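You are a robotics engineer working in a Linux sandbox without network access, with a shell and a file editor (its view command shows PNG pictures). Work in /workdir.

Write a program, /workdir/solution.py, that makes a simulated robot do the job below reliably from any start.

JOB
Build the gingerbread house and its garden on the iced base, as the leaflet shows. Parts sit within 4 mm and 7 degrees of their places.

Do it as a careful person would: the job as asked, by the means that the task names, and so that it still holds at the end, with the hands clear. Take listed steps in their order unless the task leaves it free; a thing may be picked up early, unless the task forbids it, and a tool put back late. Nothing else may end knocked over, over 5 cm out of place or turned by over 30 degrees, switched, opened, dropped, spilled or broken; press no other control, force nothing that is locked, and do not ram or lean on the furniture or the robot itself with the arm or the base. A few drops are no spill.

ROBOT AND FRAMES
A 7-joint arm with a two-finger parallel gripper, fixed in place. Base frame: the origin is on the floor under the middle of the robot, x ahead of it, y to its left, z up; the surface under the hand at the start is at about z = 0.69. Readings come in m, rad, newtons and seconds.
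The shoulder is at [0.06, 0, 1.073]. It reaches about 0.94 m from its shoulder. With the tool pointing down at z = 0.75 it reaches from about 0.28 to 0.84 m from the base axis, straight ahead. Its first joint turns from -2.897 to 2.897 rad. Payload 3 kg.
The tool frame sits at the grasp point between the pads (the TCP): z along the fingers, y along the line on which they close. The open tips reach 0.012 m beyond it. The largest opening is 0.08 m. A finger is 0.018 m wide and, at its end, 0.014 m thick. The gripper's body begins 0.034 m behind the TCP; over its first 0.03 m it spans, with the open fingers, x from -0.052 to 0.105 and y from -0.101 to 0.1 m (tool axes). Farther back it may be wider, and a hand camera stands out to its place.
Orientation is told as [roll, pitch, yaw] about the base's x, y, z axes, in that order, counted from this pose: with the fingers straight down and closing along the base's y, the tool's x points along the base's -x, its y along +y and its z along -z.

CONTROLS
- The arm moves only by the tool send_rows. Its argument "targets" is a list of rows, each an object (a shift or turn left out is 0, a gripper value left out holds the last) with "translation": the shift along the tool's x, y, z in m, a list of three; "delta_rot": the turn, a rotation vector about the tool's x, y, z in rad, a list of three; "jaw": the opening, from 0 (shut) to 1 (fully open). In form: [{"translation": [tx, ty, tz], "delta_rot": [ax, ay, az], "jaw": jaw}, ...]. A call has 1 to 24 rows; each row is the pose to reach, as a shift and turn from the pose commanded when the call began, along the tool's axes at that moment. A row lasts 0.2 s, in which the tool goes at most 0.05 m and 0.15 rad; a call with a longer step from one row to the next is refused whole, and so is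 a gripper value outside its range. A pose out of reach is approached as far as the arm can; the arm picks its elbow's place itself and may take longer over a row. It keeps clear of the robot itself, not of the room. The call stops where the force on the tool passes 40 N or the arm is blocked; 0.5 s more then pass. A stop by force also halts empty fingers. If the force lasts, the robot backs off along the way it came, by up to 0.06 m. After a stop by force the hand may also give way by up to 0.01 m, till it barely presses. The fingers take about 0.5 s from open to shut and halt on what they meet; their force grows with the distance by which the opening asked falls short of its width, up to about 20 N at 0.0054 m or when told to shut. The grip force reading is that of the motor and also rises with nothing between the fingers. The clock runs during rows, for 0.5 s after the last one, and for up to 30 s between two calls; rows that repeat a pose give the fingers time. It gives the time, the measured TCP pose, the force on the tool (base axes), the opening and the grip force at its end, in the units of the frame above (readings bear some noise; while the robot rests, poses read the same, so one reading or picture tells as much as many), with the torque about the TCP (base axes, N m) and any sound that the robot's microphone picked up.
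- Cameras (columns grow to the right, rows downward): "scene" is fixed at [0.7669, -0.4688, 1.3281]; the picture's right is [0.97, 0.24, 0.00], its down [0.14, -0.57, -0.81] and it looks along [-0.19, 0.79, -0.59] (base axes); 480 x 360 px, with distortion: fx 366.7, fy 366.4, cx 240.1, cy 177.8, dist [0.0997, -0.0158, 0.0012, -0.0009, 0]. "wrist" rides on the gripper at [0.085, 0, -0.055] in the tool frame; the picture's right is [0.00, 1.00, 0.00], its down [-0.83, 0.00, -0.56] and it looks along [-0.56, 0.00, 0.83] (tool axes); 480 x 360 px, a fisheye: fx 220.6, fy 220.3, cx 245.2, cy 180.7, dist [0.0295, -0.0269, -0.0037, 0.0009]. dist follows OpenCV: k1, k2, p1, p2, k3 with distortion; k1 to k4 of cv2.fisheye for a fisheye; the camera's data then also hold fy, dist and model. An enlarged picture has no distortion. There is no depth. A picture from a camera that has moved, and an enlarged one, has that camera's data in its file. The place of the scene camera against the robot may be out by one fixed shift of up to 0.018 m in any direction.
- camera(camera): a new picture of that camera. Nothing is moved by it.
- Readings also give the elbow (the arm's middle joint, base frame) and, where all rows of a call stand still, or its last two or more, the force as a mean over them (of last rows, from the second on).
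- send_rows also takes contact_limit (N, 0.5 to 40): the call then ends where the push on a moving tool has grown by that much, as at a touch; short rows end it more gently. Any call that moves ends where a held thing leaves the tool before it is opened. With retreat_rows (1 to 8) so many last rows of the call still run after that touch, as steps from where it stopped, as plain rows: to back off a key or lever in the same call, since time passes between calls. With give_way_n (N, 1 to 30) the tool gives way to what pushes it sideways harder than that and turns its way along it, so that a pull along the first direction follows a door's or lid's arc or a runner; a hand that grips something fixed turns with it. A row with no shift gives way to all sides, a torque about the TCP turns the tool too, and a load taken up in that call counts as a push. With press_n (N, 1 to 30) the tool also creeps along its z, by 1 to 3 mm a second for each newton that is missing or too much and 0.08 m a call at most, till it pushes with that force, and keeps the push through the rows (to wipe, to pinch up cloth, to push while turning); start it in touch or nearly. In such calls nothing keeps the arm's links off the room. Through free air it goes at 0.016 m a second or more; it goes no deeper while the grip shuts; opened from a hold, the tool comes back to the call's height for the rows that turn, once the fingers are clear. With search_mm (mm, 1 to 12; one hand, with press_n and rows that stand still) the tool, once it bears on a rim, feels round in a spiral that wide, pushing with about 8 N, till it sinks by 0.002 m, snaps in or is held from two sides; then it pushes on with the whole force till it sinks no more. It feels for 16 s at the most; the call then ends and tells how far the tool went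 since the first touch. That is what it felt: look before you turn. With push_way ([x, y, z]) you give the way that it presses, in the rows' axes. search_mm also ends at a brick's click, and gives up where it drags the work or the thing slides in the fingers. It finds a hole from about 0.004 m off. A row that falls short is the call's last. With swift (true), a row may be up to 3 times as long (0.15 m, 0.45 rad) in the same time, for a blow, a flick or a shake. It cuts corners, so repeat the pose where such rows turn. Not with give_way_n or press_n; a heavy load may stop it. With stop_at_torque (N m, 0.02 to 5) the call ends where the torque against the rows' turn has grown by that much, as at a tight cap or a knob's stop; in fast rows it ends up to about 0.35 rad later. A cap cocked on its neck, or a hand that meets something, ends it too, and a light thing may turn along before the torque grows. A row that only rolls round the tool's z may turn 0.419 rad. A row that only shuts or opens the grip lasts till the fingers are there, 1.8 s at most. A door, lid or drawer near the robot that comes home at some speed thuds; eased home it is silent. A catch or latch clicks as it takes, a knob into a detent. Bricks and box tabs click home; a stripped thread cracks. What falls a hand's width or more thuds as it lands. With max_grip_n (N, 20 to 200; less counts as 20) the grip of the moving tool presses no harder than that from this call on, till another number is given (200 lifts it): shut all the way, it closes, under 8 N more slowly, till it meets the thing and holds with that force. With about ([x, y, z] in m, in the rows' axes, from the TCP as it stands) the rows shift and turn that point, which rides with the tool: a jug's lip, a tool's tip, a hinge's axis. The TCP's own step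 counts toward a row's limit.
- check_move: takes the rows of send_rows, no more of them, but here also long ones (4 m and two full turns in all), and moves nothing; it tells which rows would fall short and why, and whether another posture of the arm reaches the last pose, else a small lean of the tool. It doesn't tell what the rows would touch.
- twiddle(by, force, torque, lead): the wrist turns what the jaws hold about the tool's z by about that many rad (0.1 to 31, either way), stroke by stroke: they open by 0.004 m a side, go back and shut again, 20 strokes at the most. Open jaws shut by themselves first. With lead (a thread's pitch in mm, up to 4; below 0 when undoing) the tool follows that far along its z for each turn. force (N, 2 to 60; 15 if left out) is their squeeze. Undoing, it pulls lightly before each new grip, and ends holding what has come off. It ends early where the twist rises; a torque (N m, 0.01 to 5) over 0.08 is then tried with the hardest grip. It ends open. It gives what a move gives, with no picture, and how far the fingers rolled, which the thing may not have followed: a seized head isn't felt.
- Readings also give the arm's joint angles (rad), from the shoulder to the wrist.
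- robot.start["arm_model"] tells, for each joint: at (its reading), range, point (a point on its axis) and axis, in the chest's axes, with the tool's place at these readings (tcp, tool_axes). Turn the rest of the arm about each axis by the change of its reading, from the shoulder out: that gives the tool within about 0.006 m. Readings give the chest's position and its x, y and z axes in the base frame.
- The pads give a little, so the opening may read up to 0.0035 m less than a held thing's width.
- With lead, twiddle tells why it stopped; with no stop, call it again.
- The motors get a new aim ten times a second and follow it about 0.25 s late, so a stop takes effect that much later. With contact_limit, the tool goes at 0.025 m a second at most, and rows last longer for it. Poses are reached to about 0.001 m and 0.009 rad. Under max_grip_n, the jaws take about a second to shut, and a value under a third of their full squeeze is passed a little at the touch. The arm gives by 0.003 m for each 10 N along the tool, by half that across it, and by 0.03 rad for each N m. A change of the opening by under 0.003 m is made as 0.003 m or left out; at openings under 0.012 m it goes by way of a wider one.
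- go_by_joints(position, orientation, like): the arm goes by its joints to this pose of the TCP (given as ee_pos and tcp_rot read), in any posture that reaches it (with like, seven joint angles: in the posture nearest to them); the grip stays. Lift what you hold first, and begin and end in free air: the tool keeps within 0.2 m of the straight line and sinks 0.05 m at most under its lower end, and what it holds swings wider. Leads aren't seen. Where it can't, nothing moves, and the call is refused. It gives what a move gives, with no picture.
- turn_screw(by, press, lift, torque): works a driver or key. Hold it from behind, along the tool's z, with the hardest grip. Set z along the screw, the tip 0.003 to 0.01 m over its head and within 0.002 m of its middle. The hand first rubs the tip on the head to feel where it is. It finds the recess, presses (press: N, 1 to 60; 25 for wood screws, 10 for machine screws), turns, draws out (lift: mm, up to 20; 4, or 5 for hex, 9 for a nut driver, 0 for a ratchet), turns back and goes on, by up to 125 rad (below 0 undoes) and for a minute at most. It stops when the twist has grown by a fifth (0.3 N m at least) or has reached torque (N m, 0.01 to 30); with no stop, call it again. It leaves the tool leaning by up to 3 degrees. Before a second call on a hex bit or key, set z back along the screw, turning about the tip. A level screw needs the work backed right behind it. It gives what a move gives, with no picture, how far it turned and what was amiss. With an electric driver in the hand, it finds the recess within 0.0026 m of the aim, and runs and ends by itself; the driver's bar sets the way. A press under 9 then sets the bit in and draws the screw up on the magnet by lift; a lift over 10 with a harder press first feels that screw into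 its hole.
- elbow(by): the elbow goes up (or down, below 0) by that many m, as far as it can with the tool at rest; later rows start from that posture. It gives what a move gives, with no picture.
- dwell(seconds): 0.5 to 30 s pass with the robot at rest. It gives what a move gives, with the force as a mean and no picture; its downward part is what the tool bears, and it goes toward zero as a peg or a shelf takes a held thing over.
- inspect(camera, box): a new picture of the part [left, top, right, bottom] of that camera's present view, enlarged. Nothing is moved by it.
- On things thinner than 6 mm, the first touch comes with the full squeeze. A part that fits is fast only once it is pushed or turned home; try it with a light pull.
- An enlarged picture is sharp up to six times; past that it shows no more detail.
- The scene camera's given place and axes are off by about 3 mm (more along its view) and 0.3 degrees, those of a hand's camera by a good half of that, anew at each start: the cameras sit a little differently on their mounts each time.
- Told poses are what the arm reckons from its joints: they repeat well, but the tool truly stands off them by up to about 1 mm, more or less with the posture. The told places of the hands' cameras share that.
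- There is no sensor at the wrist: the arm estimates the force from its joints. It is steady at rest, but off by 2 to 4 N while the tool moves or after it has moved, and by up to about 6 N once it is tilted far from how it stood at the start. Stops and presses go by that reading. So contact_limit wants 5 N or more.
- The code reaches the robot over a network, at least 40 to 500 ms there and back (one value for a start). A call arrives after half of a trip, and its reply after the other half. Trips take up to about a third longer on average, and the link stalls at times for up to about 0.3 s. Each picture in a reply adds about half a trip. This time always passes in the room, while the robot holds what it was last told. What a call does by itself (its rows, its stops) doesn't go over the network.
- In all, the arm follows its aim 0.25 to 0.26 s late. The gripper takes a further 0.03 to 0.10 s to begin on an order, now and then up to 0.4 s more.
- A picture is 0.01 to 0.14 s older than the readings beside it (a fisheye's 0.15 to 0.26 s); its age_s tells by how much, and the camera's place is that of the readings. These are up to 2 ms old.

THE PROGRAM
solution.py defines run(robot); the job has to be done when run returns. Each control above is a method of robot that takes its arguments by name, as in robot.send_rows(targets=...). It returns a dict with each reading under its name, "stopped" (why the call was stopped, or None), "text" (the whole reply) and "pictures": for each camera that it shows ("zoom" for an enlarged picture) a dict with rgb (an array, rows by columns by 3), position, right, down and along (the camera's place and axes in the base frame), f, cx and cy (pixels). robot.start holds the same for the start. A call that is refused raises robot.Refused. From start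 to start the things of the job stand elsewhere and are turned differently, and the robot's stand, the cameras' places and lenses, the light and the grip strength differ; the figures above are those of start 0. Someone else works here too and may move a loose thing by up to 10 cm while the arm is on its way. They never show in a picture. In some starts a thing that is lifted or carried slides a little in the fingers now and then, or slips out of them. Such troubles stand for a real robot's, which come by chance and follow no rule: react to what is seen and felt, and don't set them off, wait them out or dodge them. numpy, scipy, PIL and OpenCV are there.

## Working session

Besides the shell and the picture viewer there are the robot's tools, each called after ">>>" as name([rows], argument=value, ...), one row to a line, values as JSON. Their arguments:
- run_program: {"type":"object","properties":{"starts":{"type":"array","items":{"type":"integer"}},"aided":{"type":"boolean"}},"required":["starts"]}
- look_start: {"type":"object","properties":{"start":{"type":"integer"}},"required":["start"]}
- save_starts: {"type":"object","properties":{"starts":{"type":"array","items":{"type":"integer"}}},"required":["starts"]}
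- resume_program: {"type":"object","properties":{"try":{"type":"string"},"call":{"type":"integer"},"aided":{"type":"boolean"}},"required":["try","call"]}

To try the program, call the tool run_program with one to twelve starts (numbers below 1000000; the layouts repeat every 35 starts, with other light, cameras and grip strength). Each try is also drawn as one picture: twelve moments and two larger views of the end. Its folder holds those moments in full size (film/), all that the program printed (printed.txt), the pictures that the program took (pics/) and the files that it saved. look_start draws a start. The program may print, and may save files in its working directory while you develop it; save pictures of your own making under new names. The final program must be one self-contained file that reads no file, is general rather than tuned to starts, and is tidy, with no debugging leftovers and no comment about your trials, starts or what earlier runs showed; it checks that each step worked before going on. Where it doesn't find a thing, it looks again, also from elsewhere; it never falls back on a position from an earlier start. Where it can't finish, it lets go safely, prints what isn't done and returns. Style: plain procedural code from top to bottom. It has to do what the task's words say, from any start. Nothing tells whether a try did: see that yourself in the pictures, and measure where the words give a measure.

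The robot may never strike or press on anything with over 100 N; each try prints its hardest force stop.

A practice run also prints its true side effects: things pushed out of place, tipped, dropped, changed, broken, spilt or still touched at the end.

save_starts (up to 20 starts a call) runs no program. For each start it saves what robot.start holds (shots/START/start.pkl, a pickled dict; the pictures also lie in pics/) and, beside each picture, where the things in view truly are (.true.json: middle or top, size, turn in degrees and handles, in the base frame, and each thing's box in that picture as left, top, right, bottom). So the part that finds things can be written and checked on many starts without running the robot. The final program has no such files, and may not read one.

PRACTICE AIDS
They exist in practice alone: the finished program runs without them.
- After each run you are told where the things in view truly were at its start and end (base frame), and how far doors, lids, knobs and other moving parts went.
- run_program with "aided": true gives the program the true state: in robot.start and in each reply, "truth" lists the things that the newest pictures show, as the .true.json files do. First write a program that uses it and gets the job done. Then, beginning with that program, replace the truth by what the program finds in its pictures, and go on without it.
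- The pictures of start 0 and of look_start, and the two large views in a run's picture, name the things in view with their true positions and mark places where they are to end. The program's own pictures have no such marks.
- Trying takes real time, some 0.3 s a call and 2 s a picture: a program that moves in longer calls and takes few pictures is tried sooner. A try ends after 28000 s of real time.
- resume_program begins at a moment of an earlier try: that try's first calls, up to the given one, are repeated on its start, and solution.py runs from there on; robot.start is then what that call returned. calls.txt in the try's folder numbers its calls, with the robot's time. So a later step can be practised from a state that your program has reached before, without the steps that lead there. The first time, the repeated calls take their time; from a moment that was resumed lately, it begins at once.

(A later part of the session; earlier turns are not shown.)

View /workdir/pics/m_ih.png

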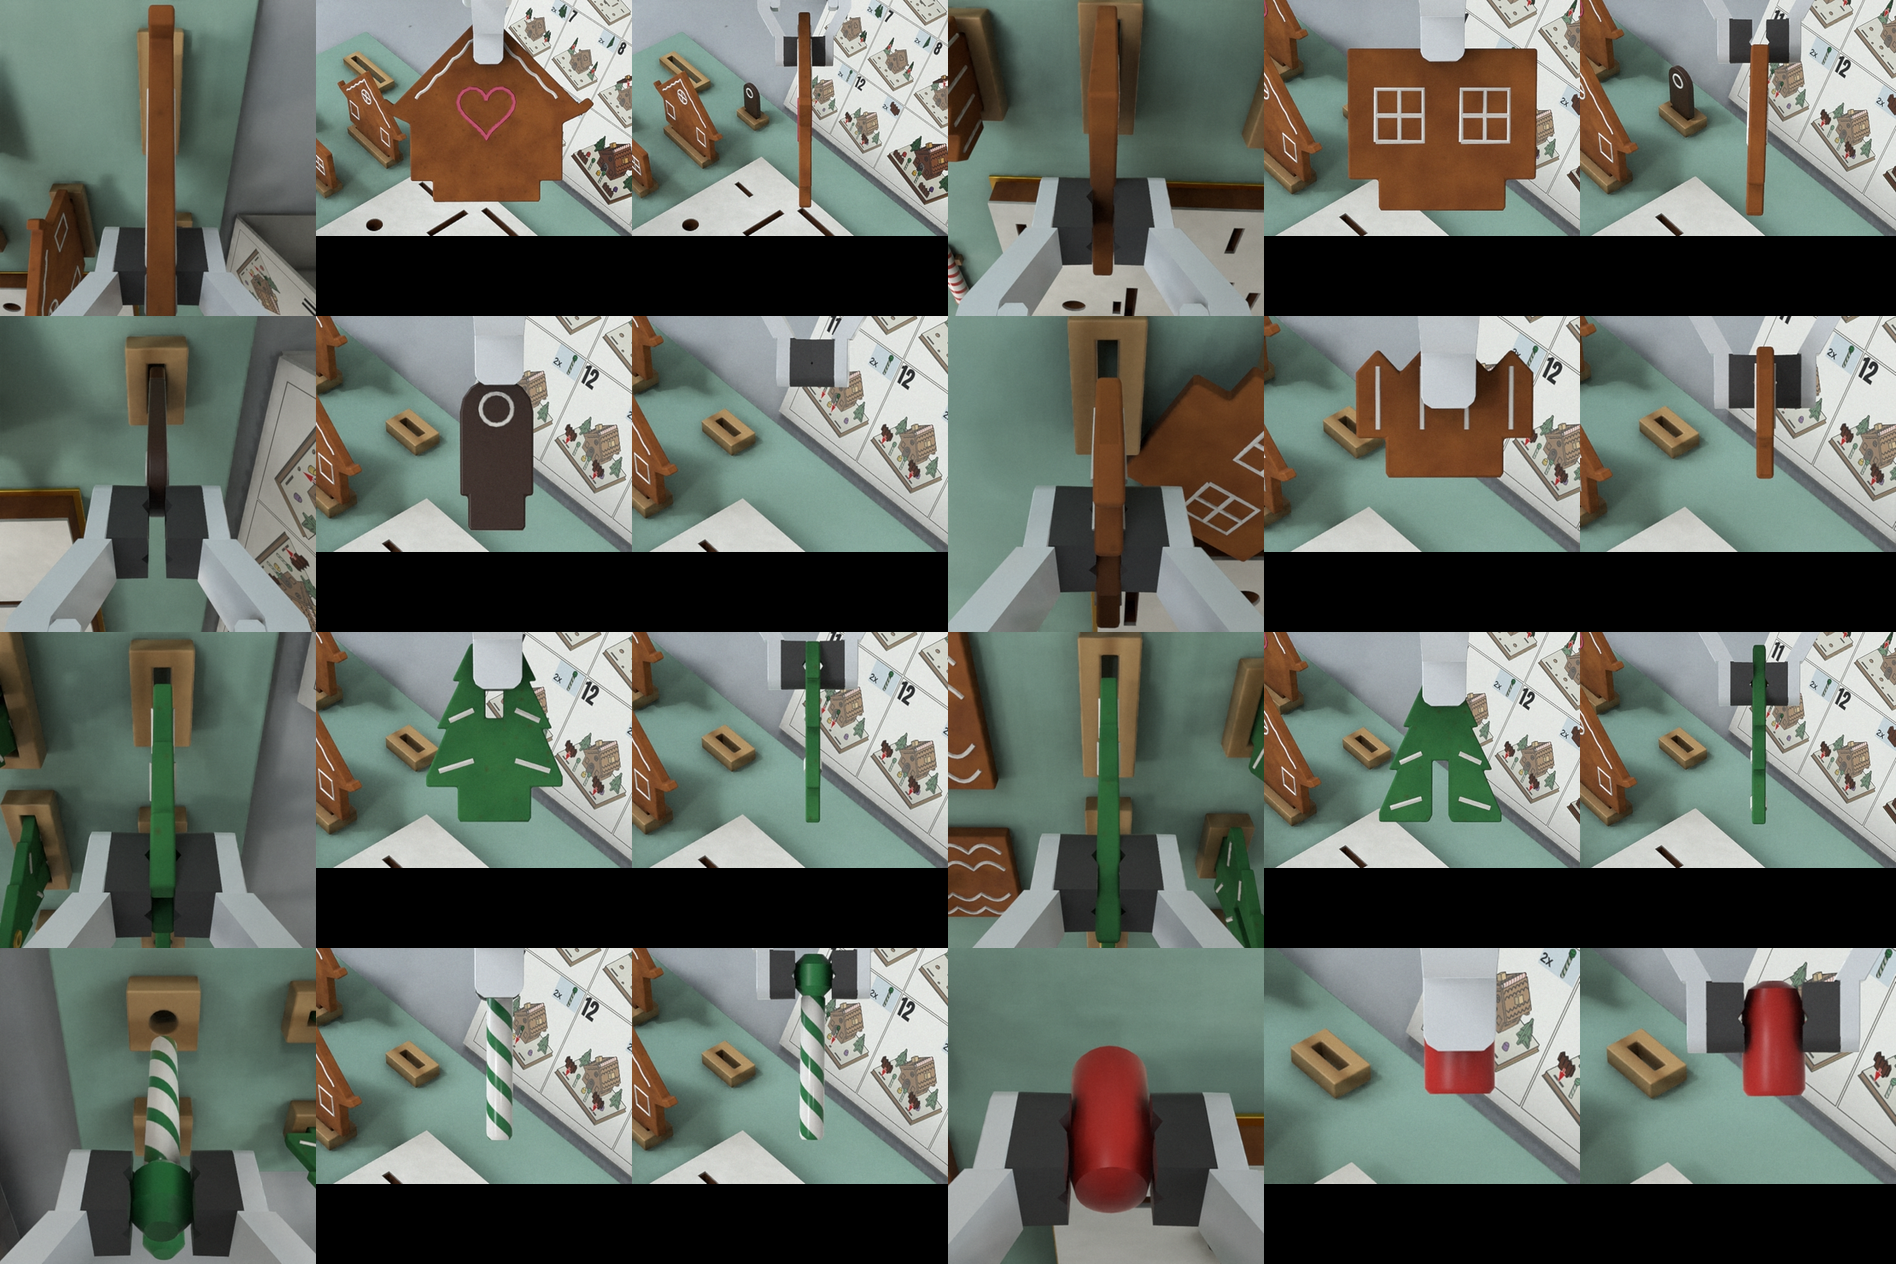

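```bash
mkdir -p /workdir/src; cd /workdir; cat > src/a_core.py <<'E'
"""Builds the gingerbread house and its garden on the iced base, in the leaflet's order.

Lengths are in mm, angles in degrees. A pose is a 4 x 4 matrix in the robot's base frame. A spot is a pose of the
tool with its closing line level, written as (x, y, z, yaw, tilt). The house frame lies on the icing in the middle
of the house, with x to the right and y to the back.
"""
import cv2
import numpy as np
from numpy.linalg import inv, norm
from scipy.ndimage import map_coordinates
from scipy.optimize import least_squares
from scipy.spatial.transform import Rotation

STATE = {}


# ---------------------------------------------------------------- poses

def shift(x, y, z):
    pose = np.eye(4)
    pose[:3, 3] = x, y, z
    return pose


def turn(axes, degrees):
    pose = np.eye(4)
    pose[:3, :3] = Rotation.from_euler(axes, degrees, degrees=True).as_matrix()
    return pose


def nudge(motion):
    """The pose of a small motion, given as a shift in mm and a turn in mrad."""
    pose = shift(*motion[:3])
    pose[:3, :3] = Rotation.from_rotvec(np.asarray(motion[3:6]) / 1000).as_matrix()
    return pose


def apply(pose, points):
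    return np.asarray(points) @ pose[:3, :3].T + pose[:3, 3]


def angle_between(one, other):
    return np.degrees(Rotation.from_matrix(one[:3, :3].T @ other[:3, :3]).magnitude())


def heading(pose):
    return np.degrees(np.arctan2(pose[1, 0], pose[0, 0]))


FINGERS_DOWN = turn('y', 180)
SHOULDER = np.array([60., 0., 1073.])


def bearing(position):
    return np.degrees(np.arctan2(position[1] - SHOULDER[1], position[0] - SHOULDER[0]))


def pose_of(spot):
    return shift(*spot[:3]) @ turn('ZY', spot[3:]) @ FINGERS_DOWN


def spot_of(pose):
    """The nearest spot, with its yaw counted so that the last joint gets there without passing its stop."""
    yaw = np.degrees(np.arctan2(-pose[0, 1], pose[1, 1]))
    level = turn('z', -yaw) @ pose @ FINGERS_DOWN
    lowest = bearing(pose[:3, 3]) - 135
    return np.r_[pose[:3, 3], lowest + (yaw - lowest) % 360, np.degrees(np.arctan2(level[0, 2], level[2, 2]))]


def moved(spot, offset):
    return spot + np.r_[offset, 0, 0]


def at_height(spot, z):
    return np.r_[spot[:2], z, spot[3:]]
E
cat > src/c_arm.py <<'E'


# ---------------------------------------------------------------- moving the arm

def tool():
    reading = STATE['reading']
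    return shift(*1000 * np.array(reading['ee_pos'])) @ turn('xyz', np.degrees(reading['tcp_rot'])) @ FINGERS_DOWN


def opening():
    return 1000 * STATE['reading']['width']


def as_rows(poses):
    rows = []
    for pose in poses:
        step = inv(STATE['aim']) @ pose
        rows.append({'translation': (step[:3, 3] / 1000).tolist(),
                     'delta_rot': Rotation.from_matrix(step[:3, :3]).as_rotvec().tolist()})
    return rows


def cut_up(spots, stride, swing):
    """The way through the spots, in steps of at most stride mm and swing degrees."""
    way = [spots[0]]
    for spot in spots[1:]:
        leg = spot - way[-1]
        count = max(1, int(np.ceil(max(norm(leg[:3]) / stride, norm(leg[3:]) / swing))))
        way += list(np.linspace(way[-1], spot, count + 1)[1:])
    return way[1:]


def go(*spots, stride=44, gap=None, **options):
    """Moves through the spots, with the jaws going to the gap if one is given. False if the tool was stopped."""
    way = [pose_of(spot) for spot in cut_up([spot_of(STATE['aim']), *spots], stride, 7.5)]
    for first in range(0, len(way), 24):
        poses = way[first:first + 24]
        rows = as_rows(poses)
        if gap is not None:
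            rows = [dict(row, jaw=min(gap / 80, 1.)) for row in rows]
        STATE['reading'] = STATE['robot'].send_rows(targets=rows, **options)
        STATE['aim'] = poses[-1]
        astray = norm(tool()[:3, 3] - poses[-1][:3, 3]) > 6 or angle_between(tool(), poses[-1]) > 2
        if STATE['reading']['stopped'] or astray:
            STATE['aim'] = tool()
            return False
    return True


def reachable(*spots):
    """Asks the robot whether it can pass through the spots from where it stands."""
    way = cut_up([spot_of(STATE['aim']), *spots], 600, 80)
    reply = STATE['robot'].check_move(targets=as_rows([pose_of(spot) for spot in way]))
    return not reply.get('would fall short')


def stretch(spot):
    """The wrist's distance from the shoulder; the arm is straight at 720 mm and folded up at about 250 mm."""
    pose = pose_of(spot)
    flange = apply(pose, [0, 0, -210]) - SHOULDER
    along = flange @ pose[:3, 2]
    return np.hypot(along, norm(flange - along * pose[:3, 2]) - 88)


def raise_elbow():
    STATE['reading'] = STATE['robot'].elbow(by=0.3)


# ---------------------------------------------------------------- cameras

def as_view(picture, camera):
    pose = shift(*1000 * np.array(picture['position']))
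    pose[:3, :3] = Rotation.from_matrix(np.array([picture['right'], picture['down'], picture['along']]).T).as_matrix()
    return dict(picture, pose=pose, camera=camera)


def project(view, points, mount=None):
    """The pixels of points; those behind the camera land far outside the picture."""
    mount = STATE['mount'][view['camera']] if mount is None else mount
    seen = apply(inv(view['pose'] @ nudge(mount)), points)
    flat = seen[..., :2] / np.maximum(seen[..., 2:], 1e-3)
    radius = norm(flat, axis=-1, keepdims=True) + 1e-9
    if view.get('model') == 'fisheye':
        angle = np.arctan(radius)
        flat = flat / radius * angle * np.polyval([*view['dist'][::-1], 1], angle ** 2)
    elif view.get('dist') is not None:
        flat = flat * np.polyval([view['dist'][1], view['dist'][0], 1], np.minimum(radius, 1) ** 2)
    return flat * [view['f'], view.get('fy', view['f'])] + [view['cx'], view['cy']]


def sample(image, pixels, outside=0.):
    pixels = pixels.clip(-9, 999).astype(np.float32)
    return cv2.remap(image, pixels[..., 0], pixels[..., 1], cv2.INTER_LINEAR, borderValue=outside)


def present_view(camera, spot=None):
    """A camera's data with the tool where it is, or at a spot."""
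    view = as_view(STATE['robot'].start['pictures'][camera], camera)
    if camera == 'wrist':
        view['pose'] = (tool() if spot is None else pose_of(spot)) @ STATE['wrist camera']
    return view


def photo(camera):
    return as_view(STATE['robot'].camera(camera=camera)['pictures'][camera], camera)


def close_up(camera, points):
    """An enlarged picture that shows the points, or None if they are out of view."""
    pixels = project(present_view(camera), points)
    middle, half = (pixels.min(0) + pixels.max(0)) / 2, np.ptp(pixels, axis=0) / 2
    shape = np.array([1., 1.] if camera == 'wrist' else [1., .75])
    half = shape * max(40, (1.1 * half / shape).max() + 5)
    box = np.r_[middle - half, middle + half].clip(0, [480, 360, 480, 360]).round().astype(int)
    if min(box[2:] - box[:2]) < 30:
        return None
    return as_view(STATE['robot'].inspect(camera=camera, box=box.tolist())['pictures']['zoom'], camera)


def viewpoint(point, yaw, tilt, distance, above=0):
    """The spot from which the wrist camera sees a point at a distance, some degrees above the picture's middle."""
    pose = pose_of([0, 0, 0, yaw, tilt])
    ahead = apply(pose @ STATE['wrist camera'] @ turn('x', above), [0, 0, distance])
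    return spot_of(shift(*(point - ahead)) @ pose)


def find_edges(image, pixels, outward, reach):
    """Where the image falls off along the outward lines through the pixels, and by how much."""
    steps = np.arange(-reach - 2.5, reach + 2.51, .5)
    lines = pixels[:, None] + steps[:, None] * outward[:, None]
    profile = map_coordinates(image, [lines[..., 1], lines[..., 0]], order=1, cval=np.nan)
    fall, steps = np.nan_to_num(profile[:, :-10] - profile[:, 10:]), steps[5:-5]
    peak = (fall * (1 - .3 * np.abs(steps) / reach)).argmax(1)
    height = fall[np.arange(len(fall)), peak]
    weight = np.maximum(fall - height[:, None] / 2, 0) * (np.abs(steps - steps[peak, None]) < 4) + 1e-9
    offset = (weight * steps).sum(1) / weight.sum(1)
    return pixels + offset[:, None] * outward, height
E
cat > src/d_base.py <<'E'


# ---------------------------------------------------------------- the iced base

def base_rims():
    """Points on the rims of the base's slots and holes, and the outward directions there."""
    rims = []
    for x, y, length, width in SLOTS:
        for side in (-1, 1):
            rims += [(x + t, y + side * width / 2, 0, 0, side, 0) for t in np.arange(2, length - 1.9, 2) - length / 2]
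            rims += [(x + side * length / 2, y + t, 0, side, 0, 0) for t in np.arange(2, width - 1.9, 2) - width / 2]
    for x, y, diameter in HOLES:
        for a in np.arange(20) * np.pi / 10:
            rims.append((x + diameter / 2 * np.cos(a), y + diameter / 2 * np.sin(a), 0, np.cos(a), np.sin(a), 0))
    return np.array(rims)[:, :3], np.array(rims)[:, 3:]


def base_corners(house):
    return apply(house, [(x, y, 0) for x in PLATE_X for y in PLATE_Y])


def grid(xs, ys, z):
    return np.stack(np.broadcast_arrays(xs[None, :], ys[:, None], z), -1).astype(float)


def match_base(view):
    """The best match of the base's pattern in a picture laid flat on the table: its score and house frame."""
    cell, axis = 4., np.arange(-1100, 1100, 4.)
    flat = sample(view['rgb'].min(2).astype(np.float32), project(view, grid(axis, axis, ICING_HEIGHT)), 100.)
    flat = cv2.GaussianBlur(flat, (0, 0), .7)
    flat -= .8 * cv2.GaussianBlur(flat, (0, 0), 4)
    best = (0, None)
    for yaw in range(0, 360, 3):
        near = np.arange(-200, 201, 2.)
        x, y, _ = np.moveaxis(apply(turn('z', -yaw), grid(near, near, 0)), -1, 0)
        icing = (PLATE_X[0] < x) & (x < PLATE_X[1]) & (PLATE_Y[0] < y) & (y < PLATE_Y[1])
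        pattern = np.where(icing, 1, .5).astype(np.float32)
        for a, b, length, width in SLOTS:
            pattern[(abs(x - a) < length / 2) & (abs(y - b) < width / 2)] = 0
        for a, b, diameter in HOLES:
            pattern[np.hypot(x - a, y - b) < diameter / 2] = 0
        pattern = cv2.GaussianBlur(pattern, (0, 0), 2)[::2, ::2]
        pattern -= .8 * cv2.GaussianBlur(pattern, (0, 0), 4)
        mask = icing[::2, ::2].astype(np.float32)
        pattern = (pattern - pattern[mask > 0].mean()) * mask
        mean, square = [cv2.filter2D(flat ** k, -1, mask) / mask.sum() for k in (1, 2)]
        spread = np.sqrt((np.maximum(square - mean ** 2, 0) + 9) * mask.sum())
        _, score, _, (column, row) = cv2.minMaxLoc(cv2.filter2D(flat, -1, pattern) / spread / norm(pattern))
        if score > best[0]:
            best = score, shift(axis[0] + cell * column, axis[0] + cell * row, ICING_HEIGHT) @ turn('z', yaw)
    return best


def rim_edges(view, house, reach, mount=None):
    """The rim points that a picture shows, the pixels where it shows them and the outward directions there."""
    points, outward = base_rims()
    pixels, out, along = [project(view, apply(house, points + step), mount)
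                          for step in (0, .1 * outward, .1 * np.cross(outward, [0, 0, 1]))]
    across = (along - pixels)[:, ::-1] * [1, -1]
    across *= np.sign((across * (out - pixels)).sum(1))[:, None] / norm(across, axis=1)[:, None]
    grey = view['rgb'].min(2).astype(float)
    edges, height = find_edges(-grey / np.percentile(grey, 80), pixels, across, reach)
    good = height > .35
    return points[good], edges[good], across[good]


def fit_base(views, house, reaches, house_slack, mount_slack):
    """Fits the house frame and the camera's mount to the rims; also gives the share of the rims that agree."""
    mount, scale = STATE['mount'][views[0]['camera']], np.r_[house_slack, mount_slack]
    values = np.zeros(12)

    def misses(values):
        pose, trial = house @ nudge(values[:6] * scale[:6]), mount + values[6:] * scale[6:]
        return np.concatenate([((project(view, apply(pose, points), trial) - edges) * across).sum(1)
                               for view, (points, edges, across) in zip(views, found)] + [values])

    for reach in reaches:
        found = [rim_edges(view, house @ nudge(values[:6] * scale[:6]), reach, mount + values[6:] * scale[6:])
                 for view in views]
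        values = least_squares(misses, values, loss='soft_l1', f_scale=max(.4, reach / 8)).x
    share = (np.abs(misses(values)[:-12]) < 1).sum() / len(views) / len(base_rims()[0])
    return house @ nudge(values[:6] * scale[:6]), mount + values[6:] * scale[6:], share


def find_base():
    """Finds the base roughly, sweeping the hand over the table if the first pictures do not show it."""
    views = [as_view(picture, camera) for camera, picture in STATE['robot'].start['pictures'].items()]
    start = bearing(tool()[:3, 3])
    for direction in sorted(range(-105, 106, 35), key=lambda direction: abs(direction - start)):
        score, house = max((match_base(view) for view in views), key=lambda match: match[0])
        if score > .6:
            return house
        go(at_height(spot_of(STATE['aim']), 1080))
        for step in np.linspace(bearing(tool()[:3, 3]), direction, 6)[1:]:
            go(np.r_[apply(turn('z', step), [400, 0, 0]) + SHOULDER, step, 0])
        views = [photo('wrist'), photo('scene')]
    return None


def calibrate(house):
    """Looks at the base from several sides, to measure it and the mounts of both cameras. False if that fails."""
    middle, views = apply(house, [0, -35, 0]), []
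    for swing, tilt, distance in ((0, 10, 300), (-80, 5, 290), (-30, 30, 260), (40, -5, 310), (100, 10, 290)):
        spot = viewpoint(middle, bearing(middle) + swing, tilt, distance, 20)
        if reachable(spot) and go(spot, spot, gap=80):
            views.append(close_up('wrist', base_corners(house)))
        if len(views) == 1:
            rough = match_base(photo('wrist'))
            house = rough[1] if rough[0] > .6 else house
            house = fit_base(views, house, (12, 8, 5, 3), (20, 20, 20, 2, 2, 50), np.zeros(6))[0]
    if len(views) < 3:
        return False
    house, mount, share = fit_base(views, house, (8, 5, 3, 2), (20, 20, 20, 5, 5, 50), (3, 3, 3, 6, 6, 6))
    STATE['house'], STATE['mount']['wrist'] = house, mount
    STATE['white'] = {'wrist': icing_colour(views[0])}
    print('base', house[:3, 3].round(1), round(heading(house), 2), 'mount', mount.round(1), 'share', round(share, 2))
    return share > .5


def icing_colour(view):
    icing = grid(np.linspace(*PLATE_X, 20)[1:-1], np.linspace(*PLATE_Y, 20)[1:-1], 0)
    return np.median(sample(view['rgb'], project(view, apply(STATE['house'], icing))), axis=(0, 1))
E
cat > src/b_model.py <<'E'


# ---------------------------------------------------------------- the kit

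ICING_HEIGHT = 720.
BASE_THICKNESS = 17.5
PLATE_X, PLATE_Y = (-130, 130), (-135, 65)
SLOTS = [(0, 45, 68.1, 8.2), (0, -45, 68.1, 8.2), (-44, 0, 8.2, 54.1), (44, 0, 8.2, 54.1), (0, -55.5, 22.2, 6.2),
         (-100, 15, 28.2, 6.2), (100, 15, 28.2, 6.2), (-90, -118, 40.2, 6.2), (90, -118, 40.2, 6.2)]
HOLES = [(-36, -118, 10.4), (36, -118, 10.4), (-95, -65, 18.7), (0, -90, 18.7), (95, -65, 18.7)]
E
cat > dev/tail_survey.py <<'E'


def run(robot):
    import pickle, time
    STATE.update(robot=robot, reading=robot.start, mount={'wrist': np.zeros(6), 'scene': np.zeros(6)})
    STATE['aim'] = tool()
    STATE['wrist camera'] = inv(tool()) @ as_view(robot.start['pictures']['wrist'], 'wrist')['pose']
    t0 = time.time()
    house = find_base()
    print('rough', house[:3, 3], heading(house), time.time() - t0)
    go(at_height(spot_of(STATE['aim']), max(tool()[2, 3], 980)))
    print(calibrate(house), time.time() - t0, STATE['reading']['time_s'])
    house = STATE['house']
    views = []
    raise_elbow()
    for x, y, z, sw in [(-360, -130, 250, 90), (-240, -130, 250, 90), (-120, -130, 250, 90), (0, -130, 250, 90), (120, -130, 250, 90), (240, -130, 250, 90), (360, -130, 250, 90),
                        (300, -20, 230, 90), (180, -20, 260, 90), (-180, -20, 260, 90), (-300, -20, 230, 90)]:
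        spot = spot_of(house @ shift(x, y, z) @ turn('ZY', [sw, 0 if y < -100 else 15]) @ FINGERS_DOWN)
        ok = reachable(spot)
        if ok and go(spot, spot):
            views.append(photo('wrist'))
        print(x, y, ok, round(stretch(spot)), (tool()[:3, 3] - spot[:3]).round(1), round(angle_between(tool(), pose_of(spot)), 2), STATE['reading']['joint angles'])
    sv = close_up('scene', base_corners(house))
    pickle.dump(dict(views=views, scene=sv, scene_full=photo('scene'), state={k: v for k, v in STATE.items() if k != 'robot'}), open('survey.pkl', 'wb'))
    print(time.time() - t0, STATE['reading']['time_s'])
E
cat src/*.py > dev/sol.py; cat > dev/t1.py <<'E'
from sol import *
import pickle,json,time
STATE['mount']={'wrist':np.zeros(6),'scene':np.zeros(6)}
for s in range(20):
    d=pickle.load(open(f'../shots/{s}/start.pkl','rb'))
    g=[t for c in('scene','wrist') for t in json.load(open(f'../shots/{s}/pics/000_{c}.true.json'))['things'] if t['name']=='heart gable'][0]
    H=shift(g['centre'][0]*1e3,g['centre'][1]*1e3,720)@turn('z',g['yaw'])@shift(335,-95.5,0)
    out=[];t0=time.time()
    for c in('scene','wrist'):
        sc,h=match_base(as_view(d['pictures'][c],c)); e=inv(H)@h
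        out.append(f'{c} {sc:.2f} {e[:2,3].round()} {heading(e):.0f}')
    print(s,out,round(time.time()-t0,1))
E
cd dev; python3 t1.py
```

```text
0 ['scene 0.94 [-3. -1.] -0', 'wrist 0.92 [-1.  1.] -0'] 22.8
1 ['scene 0.90 [-6.  9.] -0', 'wrist 0.91 [-2.  1.] -0'] 22.2
2 ['scene 0.94 [-9. -3.] -0', 'wrist 0.33 [-6.  0.] -0'] 17.9
3 ['scene 0.92 [-7.  6.] -0', 'wrist 0.91 [-1.  1.] -0'] 21.1
4 ['scene 0.32 [28. 37.] 114', 'wrist 0.95 [ 0. -3.] -0'] 18.8
5 ['scene 0.90 [-6. -4.] -0', 'wrist 0.91 [-1.  1.] -0'] 19.9
6 ['scene 0.92 [14.  3.] -0', 'wrist 0.93 [ 2. -3.] -0'] 17.8
7 ['scene 0.94 [12. -7.] -0', 'wrist 0.67 [ 8. -3.] -0'] 22.1
8 ['scene 0.90 [-16.  17.] -0', 'wrist 0.94 [1. 0.] -0'] 26.9
9 ['scene 0.90 [ 4. -1.] -0', 'wrist 0.92 [-1.  5.] -0'] 33.0
10 ['scene 0.95 [ 5. -4.] -0', 'wrist 0.88 [ 5. -4.] -0'] 31.7
11 ['scene 0.93 [2. 5.] -0', 'wrist 0.90 [ 2. -1.] -0'] 17.9
12 ['scene 0.94 [-1. -7.] -0', 'wrist 0.86 [-1. -1.] -0'] 19.9
13 ['scene 0.94 [-3.  9.] -0', 'wrist 0.91 [0. 1.] -0'] 17.2
14 ['scene 0.93 [14.  4.] -0', 'wrist 0.93 [-1.  1.] -0'] 18.7
15 ['scene 0.88 [ 5. 13.] -0', 'wrist 0.93 [-1. -4.] -0'] 26.2
16 ['scene 0.92 [ 5. 13.] -0', 'wrist 0.95 [ 2. -1.] -0'] 17.8
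17 ['scene 0.92 [3. 4.] -0', 'wrist 0.88 [ 3. -2.] -0'] 18.7
18 ['scene 0.90 [-8. 17.] -0', 'wrist 0.70 [-2.  0.] -0'] 21.7
19 ['scene 0.93 [-10.   6.] -0', 'wrist 0.94 [1. 0.] -0'] 17.3
```

```bash
cd /workdir; python3 - <<'E'
s=open('src/d_base.py').read()
a=s.index('def match_base'); b=s.index('def rim_edges')
s=s[:a]+'''def detail(image):
    return cv2.GaussianBlur(image, (0, 0), .7) - cv2.GaussianBlur(image, (0, 0), 3)


def match_base(view):
    """The best match of the base's pattern in a picture laid flat on the table: its score and house frame."""
    xs, ys, near = np.arange(-400, 1000, 4.), np.arange(-1000, 1000, 4.), np.arange(-160, 161, 4.)
    flat = detail(sample(view['rgb'].min(2).astype(np.float32), project(view, grid(xs, ys, ICING_HEIGHT)), 100.))
    flat /= np.sqrt(cv2.GaussianBlur(flat ** 2, (0, 0), 15) + 9)
    x, y, _ = np.moveaxis(grid(np.arange(-200., 201), np.arange(-200., 201), 0), -1, 0)
    icing = np.where((PLATE_X[0] < x) & (x < PLATE_X[1]) & (PLATE_Y[0] < y) & (y < PLATE_Y[1]), 1, .6)
    for a, b, length, width in SLOTS:
        icing[(abs(x - a) < length / 2) & (abs(y - b) < width / 2)] = 0
    for a, b, diameter in HOLES:
        icing[np.hypot(x - a, y - b) < diameter / 2] = 0
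    icing = cv2.GaussianBlur(icing.astype(np.float32), (0, 0), 1.5)
    best = (0, None)
    for yaw in range(0, 360, 3):
        pattern = detail(sample(icing, apply(turn('z', -yaw), grid(near, near + 0, 0))[..., :2] + [200, 165], .6))
        _, score, _, (column, row) = cv2.minMaxLoc(cv2.filter2D(flat, -1, pattern / norm(pattern) / 65))
        if score > best[0]:
            best = score, shift(xs[column], ys[row], ICING_HEIGHT) @ turn('z', yaw) @ shift(0, 35, 0)
    return best


'''.replace('near + 0','near')+s[b:]
open('src/d_base.py','w').write(s)
E
cat src/*.py > dev/sol.py; cd dev; python3 t1.py
```

```text
0 ['scene 0.99 [-3. -0.] -0', 'wrist 0.92 [-3. -0.] -0'] 3.2
1 ['scene 0.98 [-6. 12.] -0', 'wrist 0.96 [-2.  0.] -0'] 3.2
2 ['scene 1.05 [-9. -2.] -0', 'wrist 0.45 [-3. -2.] -0'] 3.3
3 ['scene 0.96 [-7.  7.] -0', 'wrist 0.96 [-4. -1.] -0'] 3.3
4 ['scene 0.25 [27. 38.] 36', 'wrist 0.99 [ 0. -4.] -0'] 3.3
5 ['scene 1.01 [-3. -6.] -0', 'wrist 0.97 [ 2. -0.] -0'] 3.4
6 ['scene 0.95 [14.  4.] -0', 'wrist 1.02 [ 2. -2.] -0'] 3.4
7 ['scene 0.97 [12. -8.] -0', 'wrist 0.80 [ 8. -4.] -0'] 2.3
8 ['scene 0.94 [-19.  15.] -0', 'wrist 1.01 [1. 1.] -0'] 2.7
9 ['scene 0.97 [4. 0.] -0', 'wrist 0.95 [2. 3.] -0'] 3.2
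10 ['scene 0.98 [ 5. -3.] -0', 'wrist 0.91 [ 2. -6.] -0'] 2.4
11 ['scene 0.98 [2. 6.] -0', 'wrist 0.99 [-1. -2.] -0'] 2.2
12 ['scene 1.03 [-1. -6.] -0', 'wrist 0.92 [-1. -0.] -0'] 2.4
13 ['scene 0.99 [-3. 10.] -0', 'wrist 0.97 [-3. -1.] -0'] 2.2
14 ['scene 1.01 [14.  5.] -0', 'wrist 0.98 [ 2. -0.] -0'] 3.2
15 ['scene 0.91 [ 8. 11.] -0', 'wrist 1.03 [-1. -3.] -0'] 3.1
16 ['scene 1.01 [ 5. 14.] -0', 'wrist 0.97 [ 2. -0.] -0'] 2.2
17 ['scene 1.02 [3. 5.] -0', 'wrist 0.90 [ 3. -1.] -0'] 2.3
18 ['scene 0.98 [-5. 15.] -0', 'wrist 0.82 [-5. -2.] -0'] 2.2
19 ['scene 0.96 [-8.  4.] -0', 'wrist 1.01 [1. 1.] -0'] 2.2
```

```bash
cd /workdir; cat src/*.py dev/tail_survey.py > solution.py
```

```text
(no output)
```

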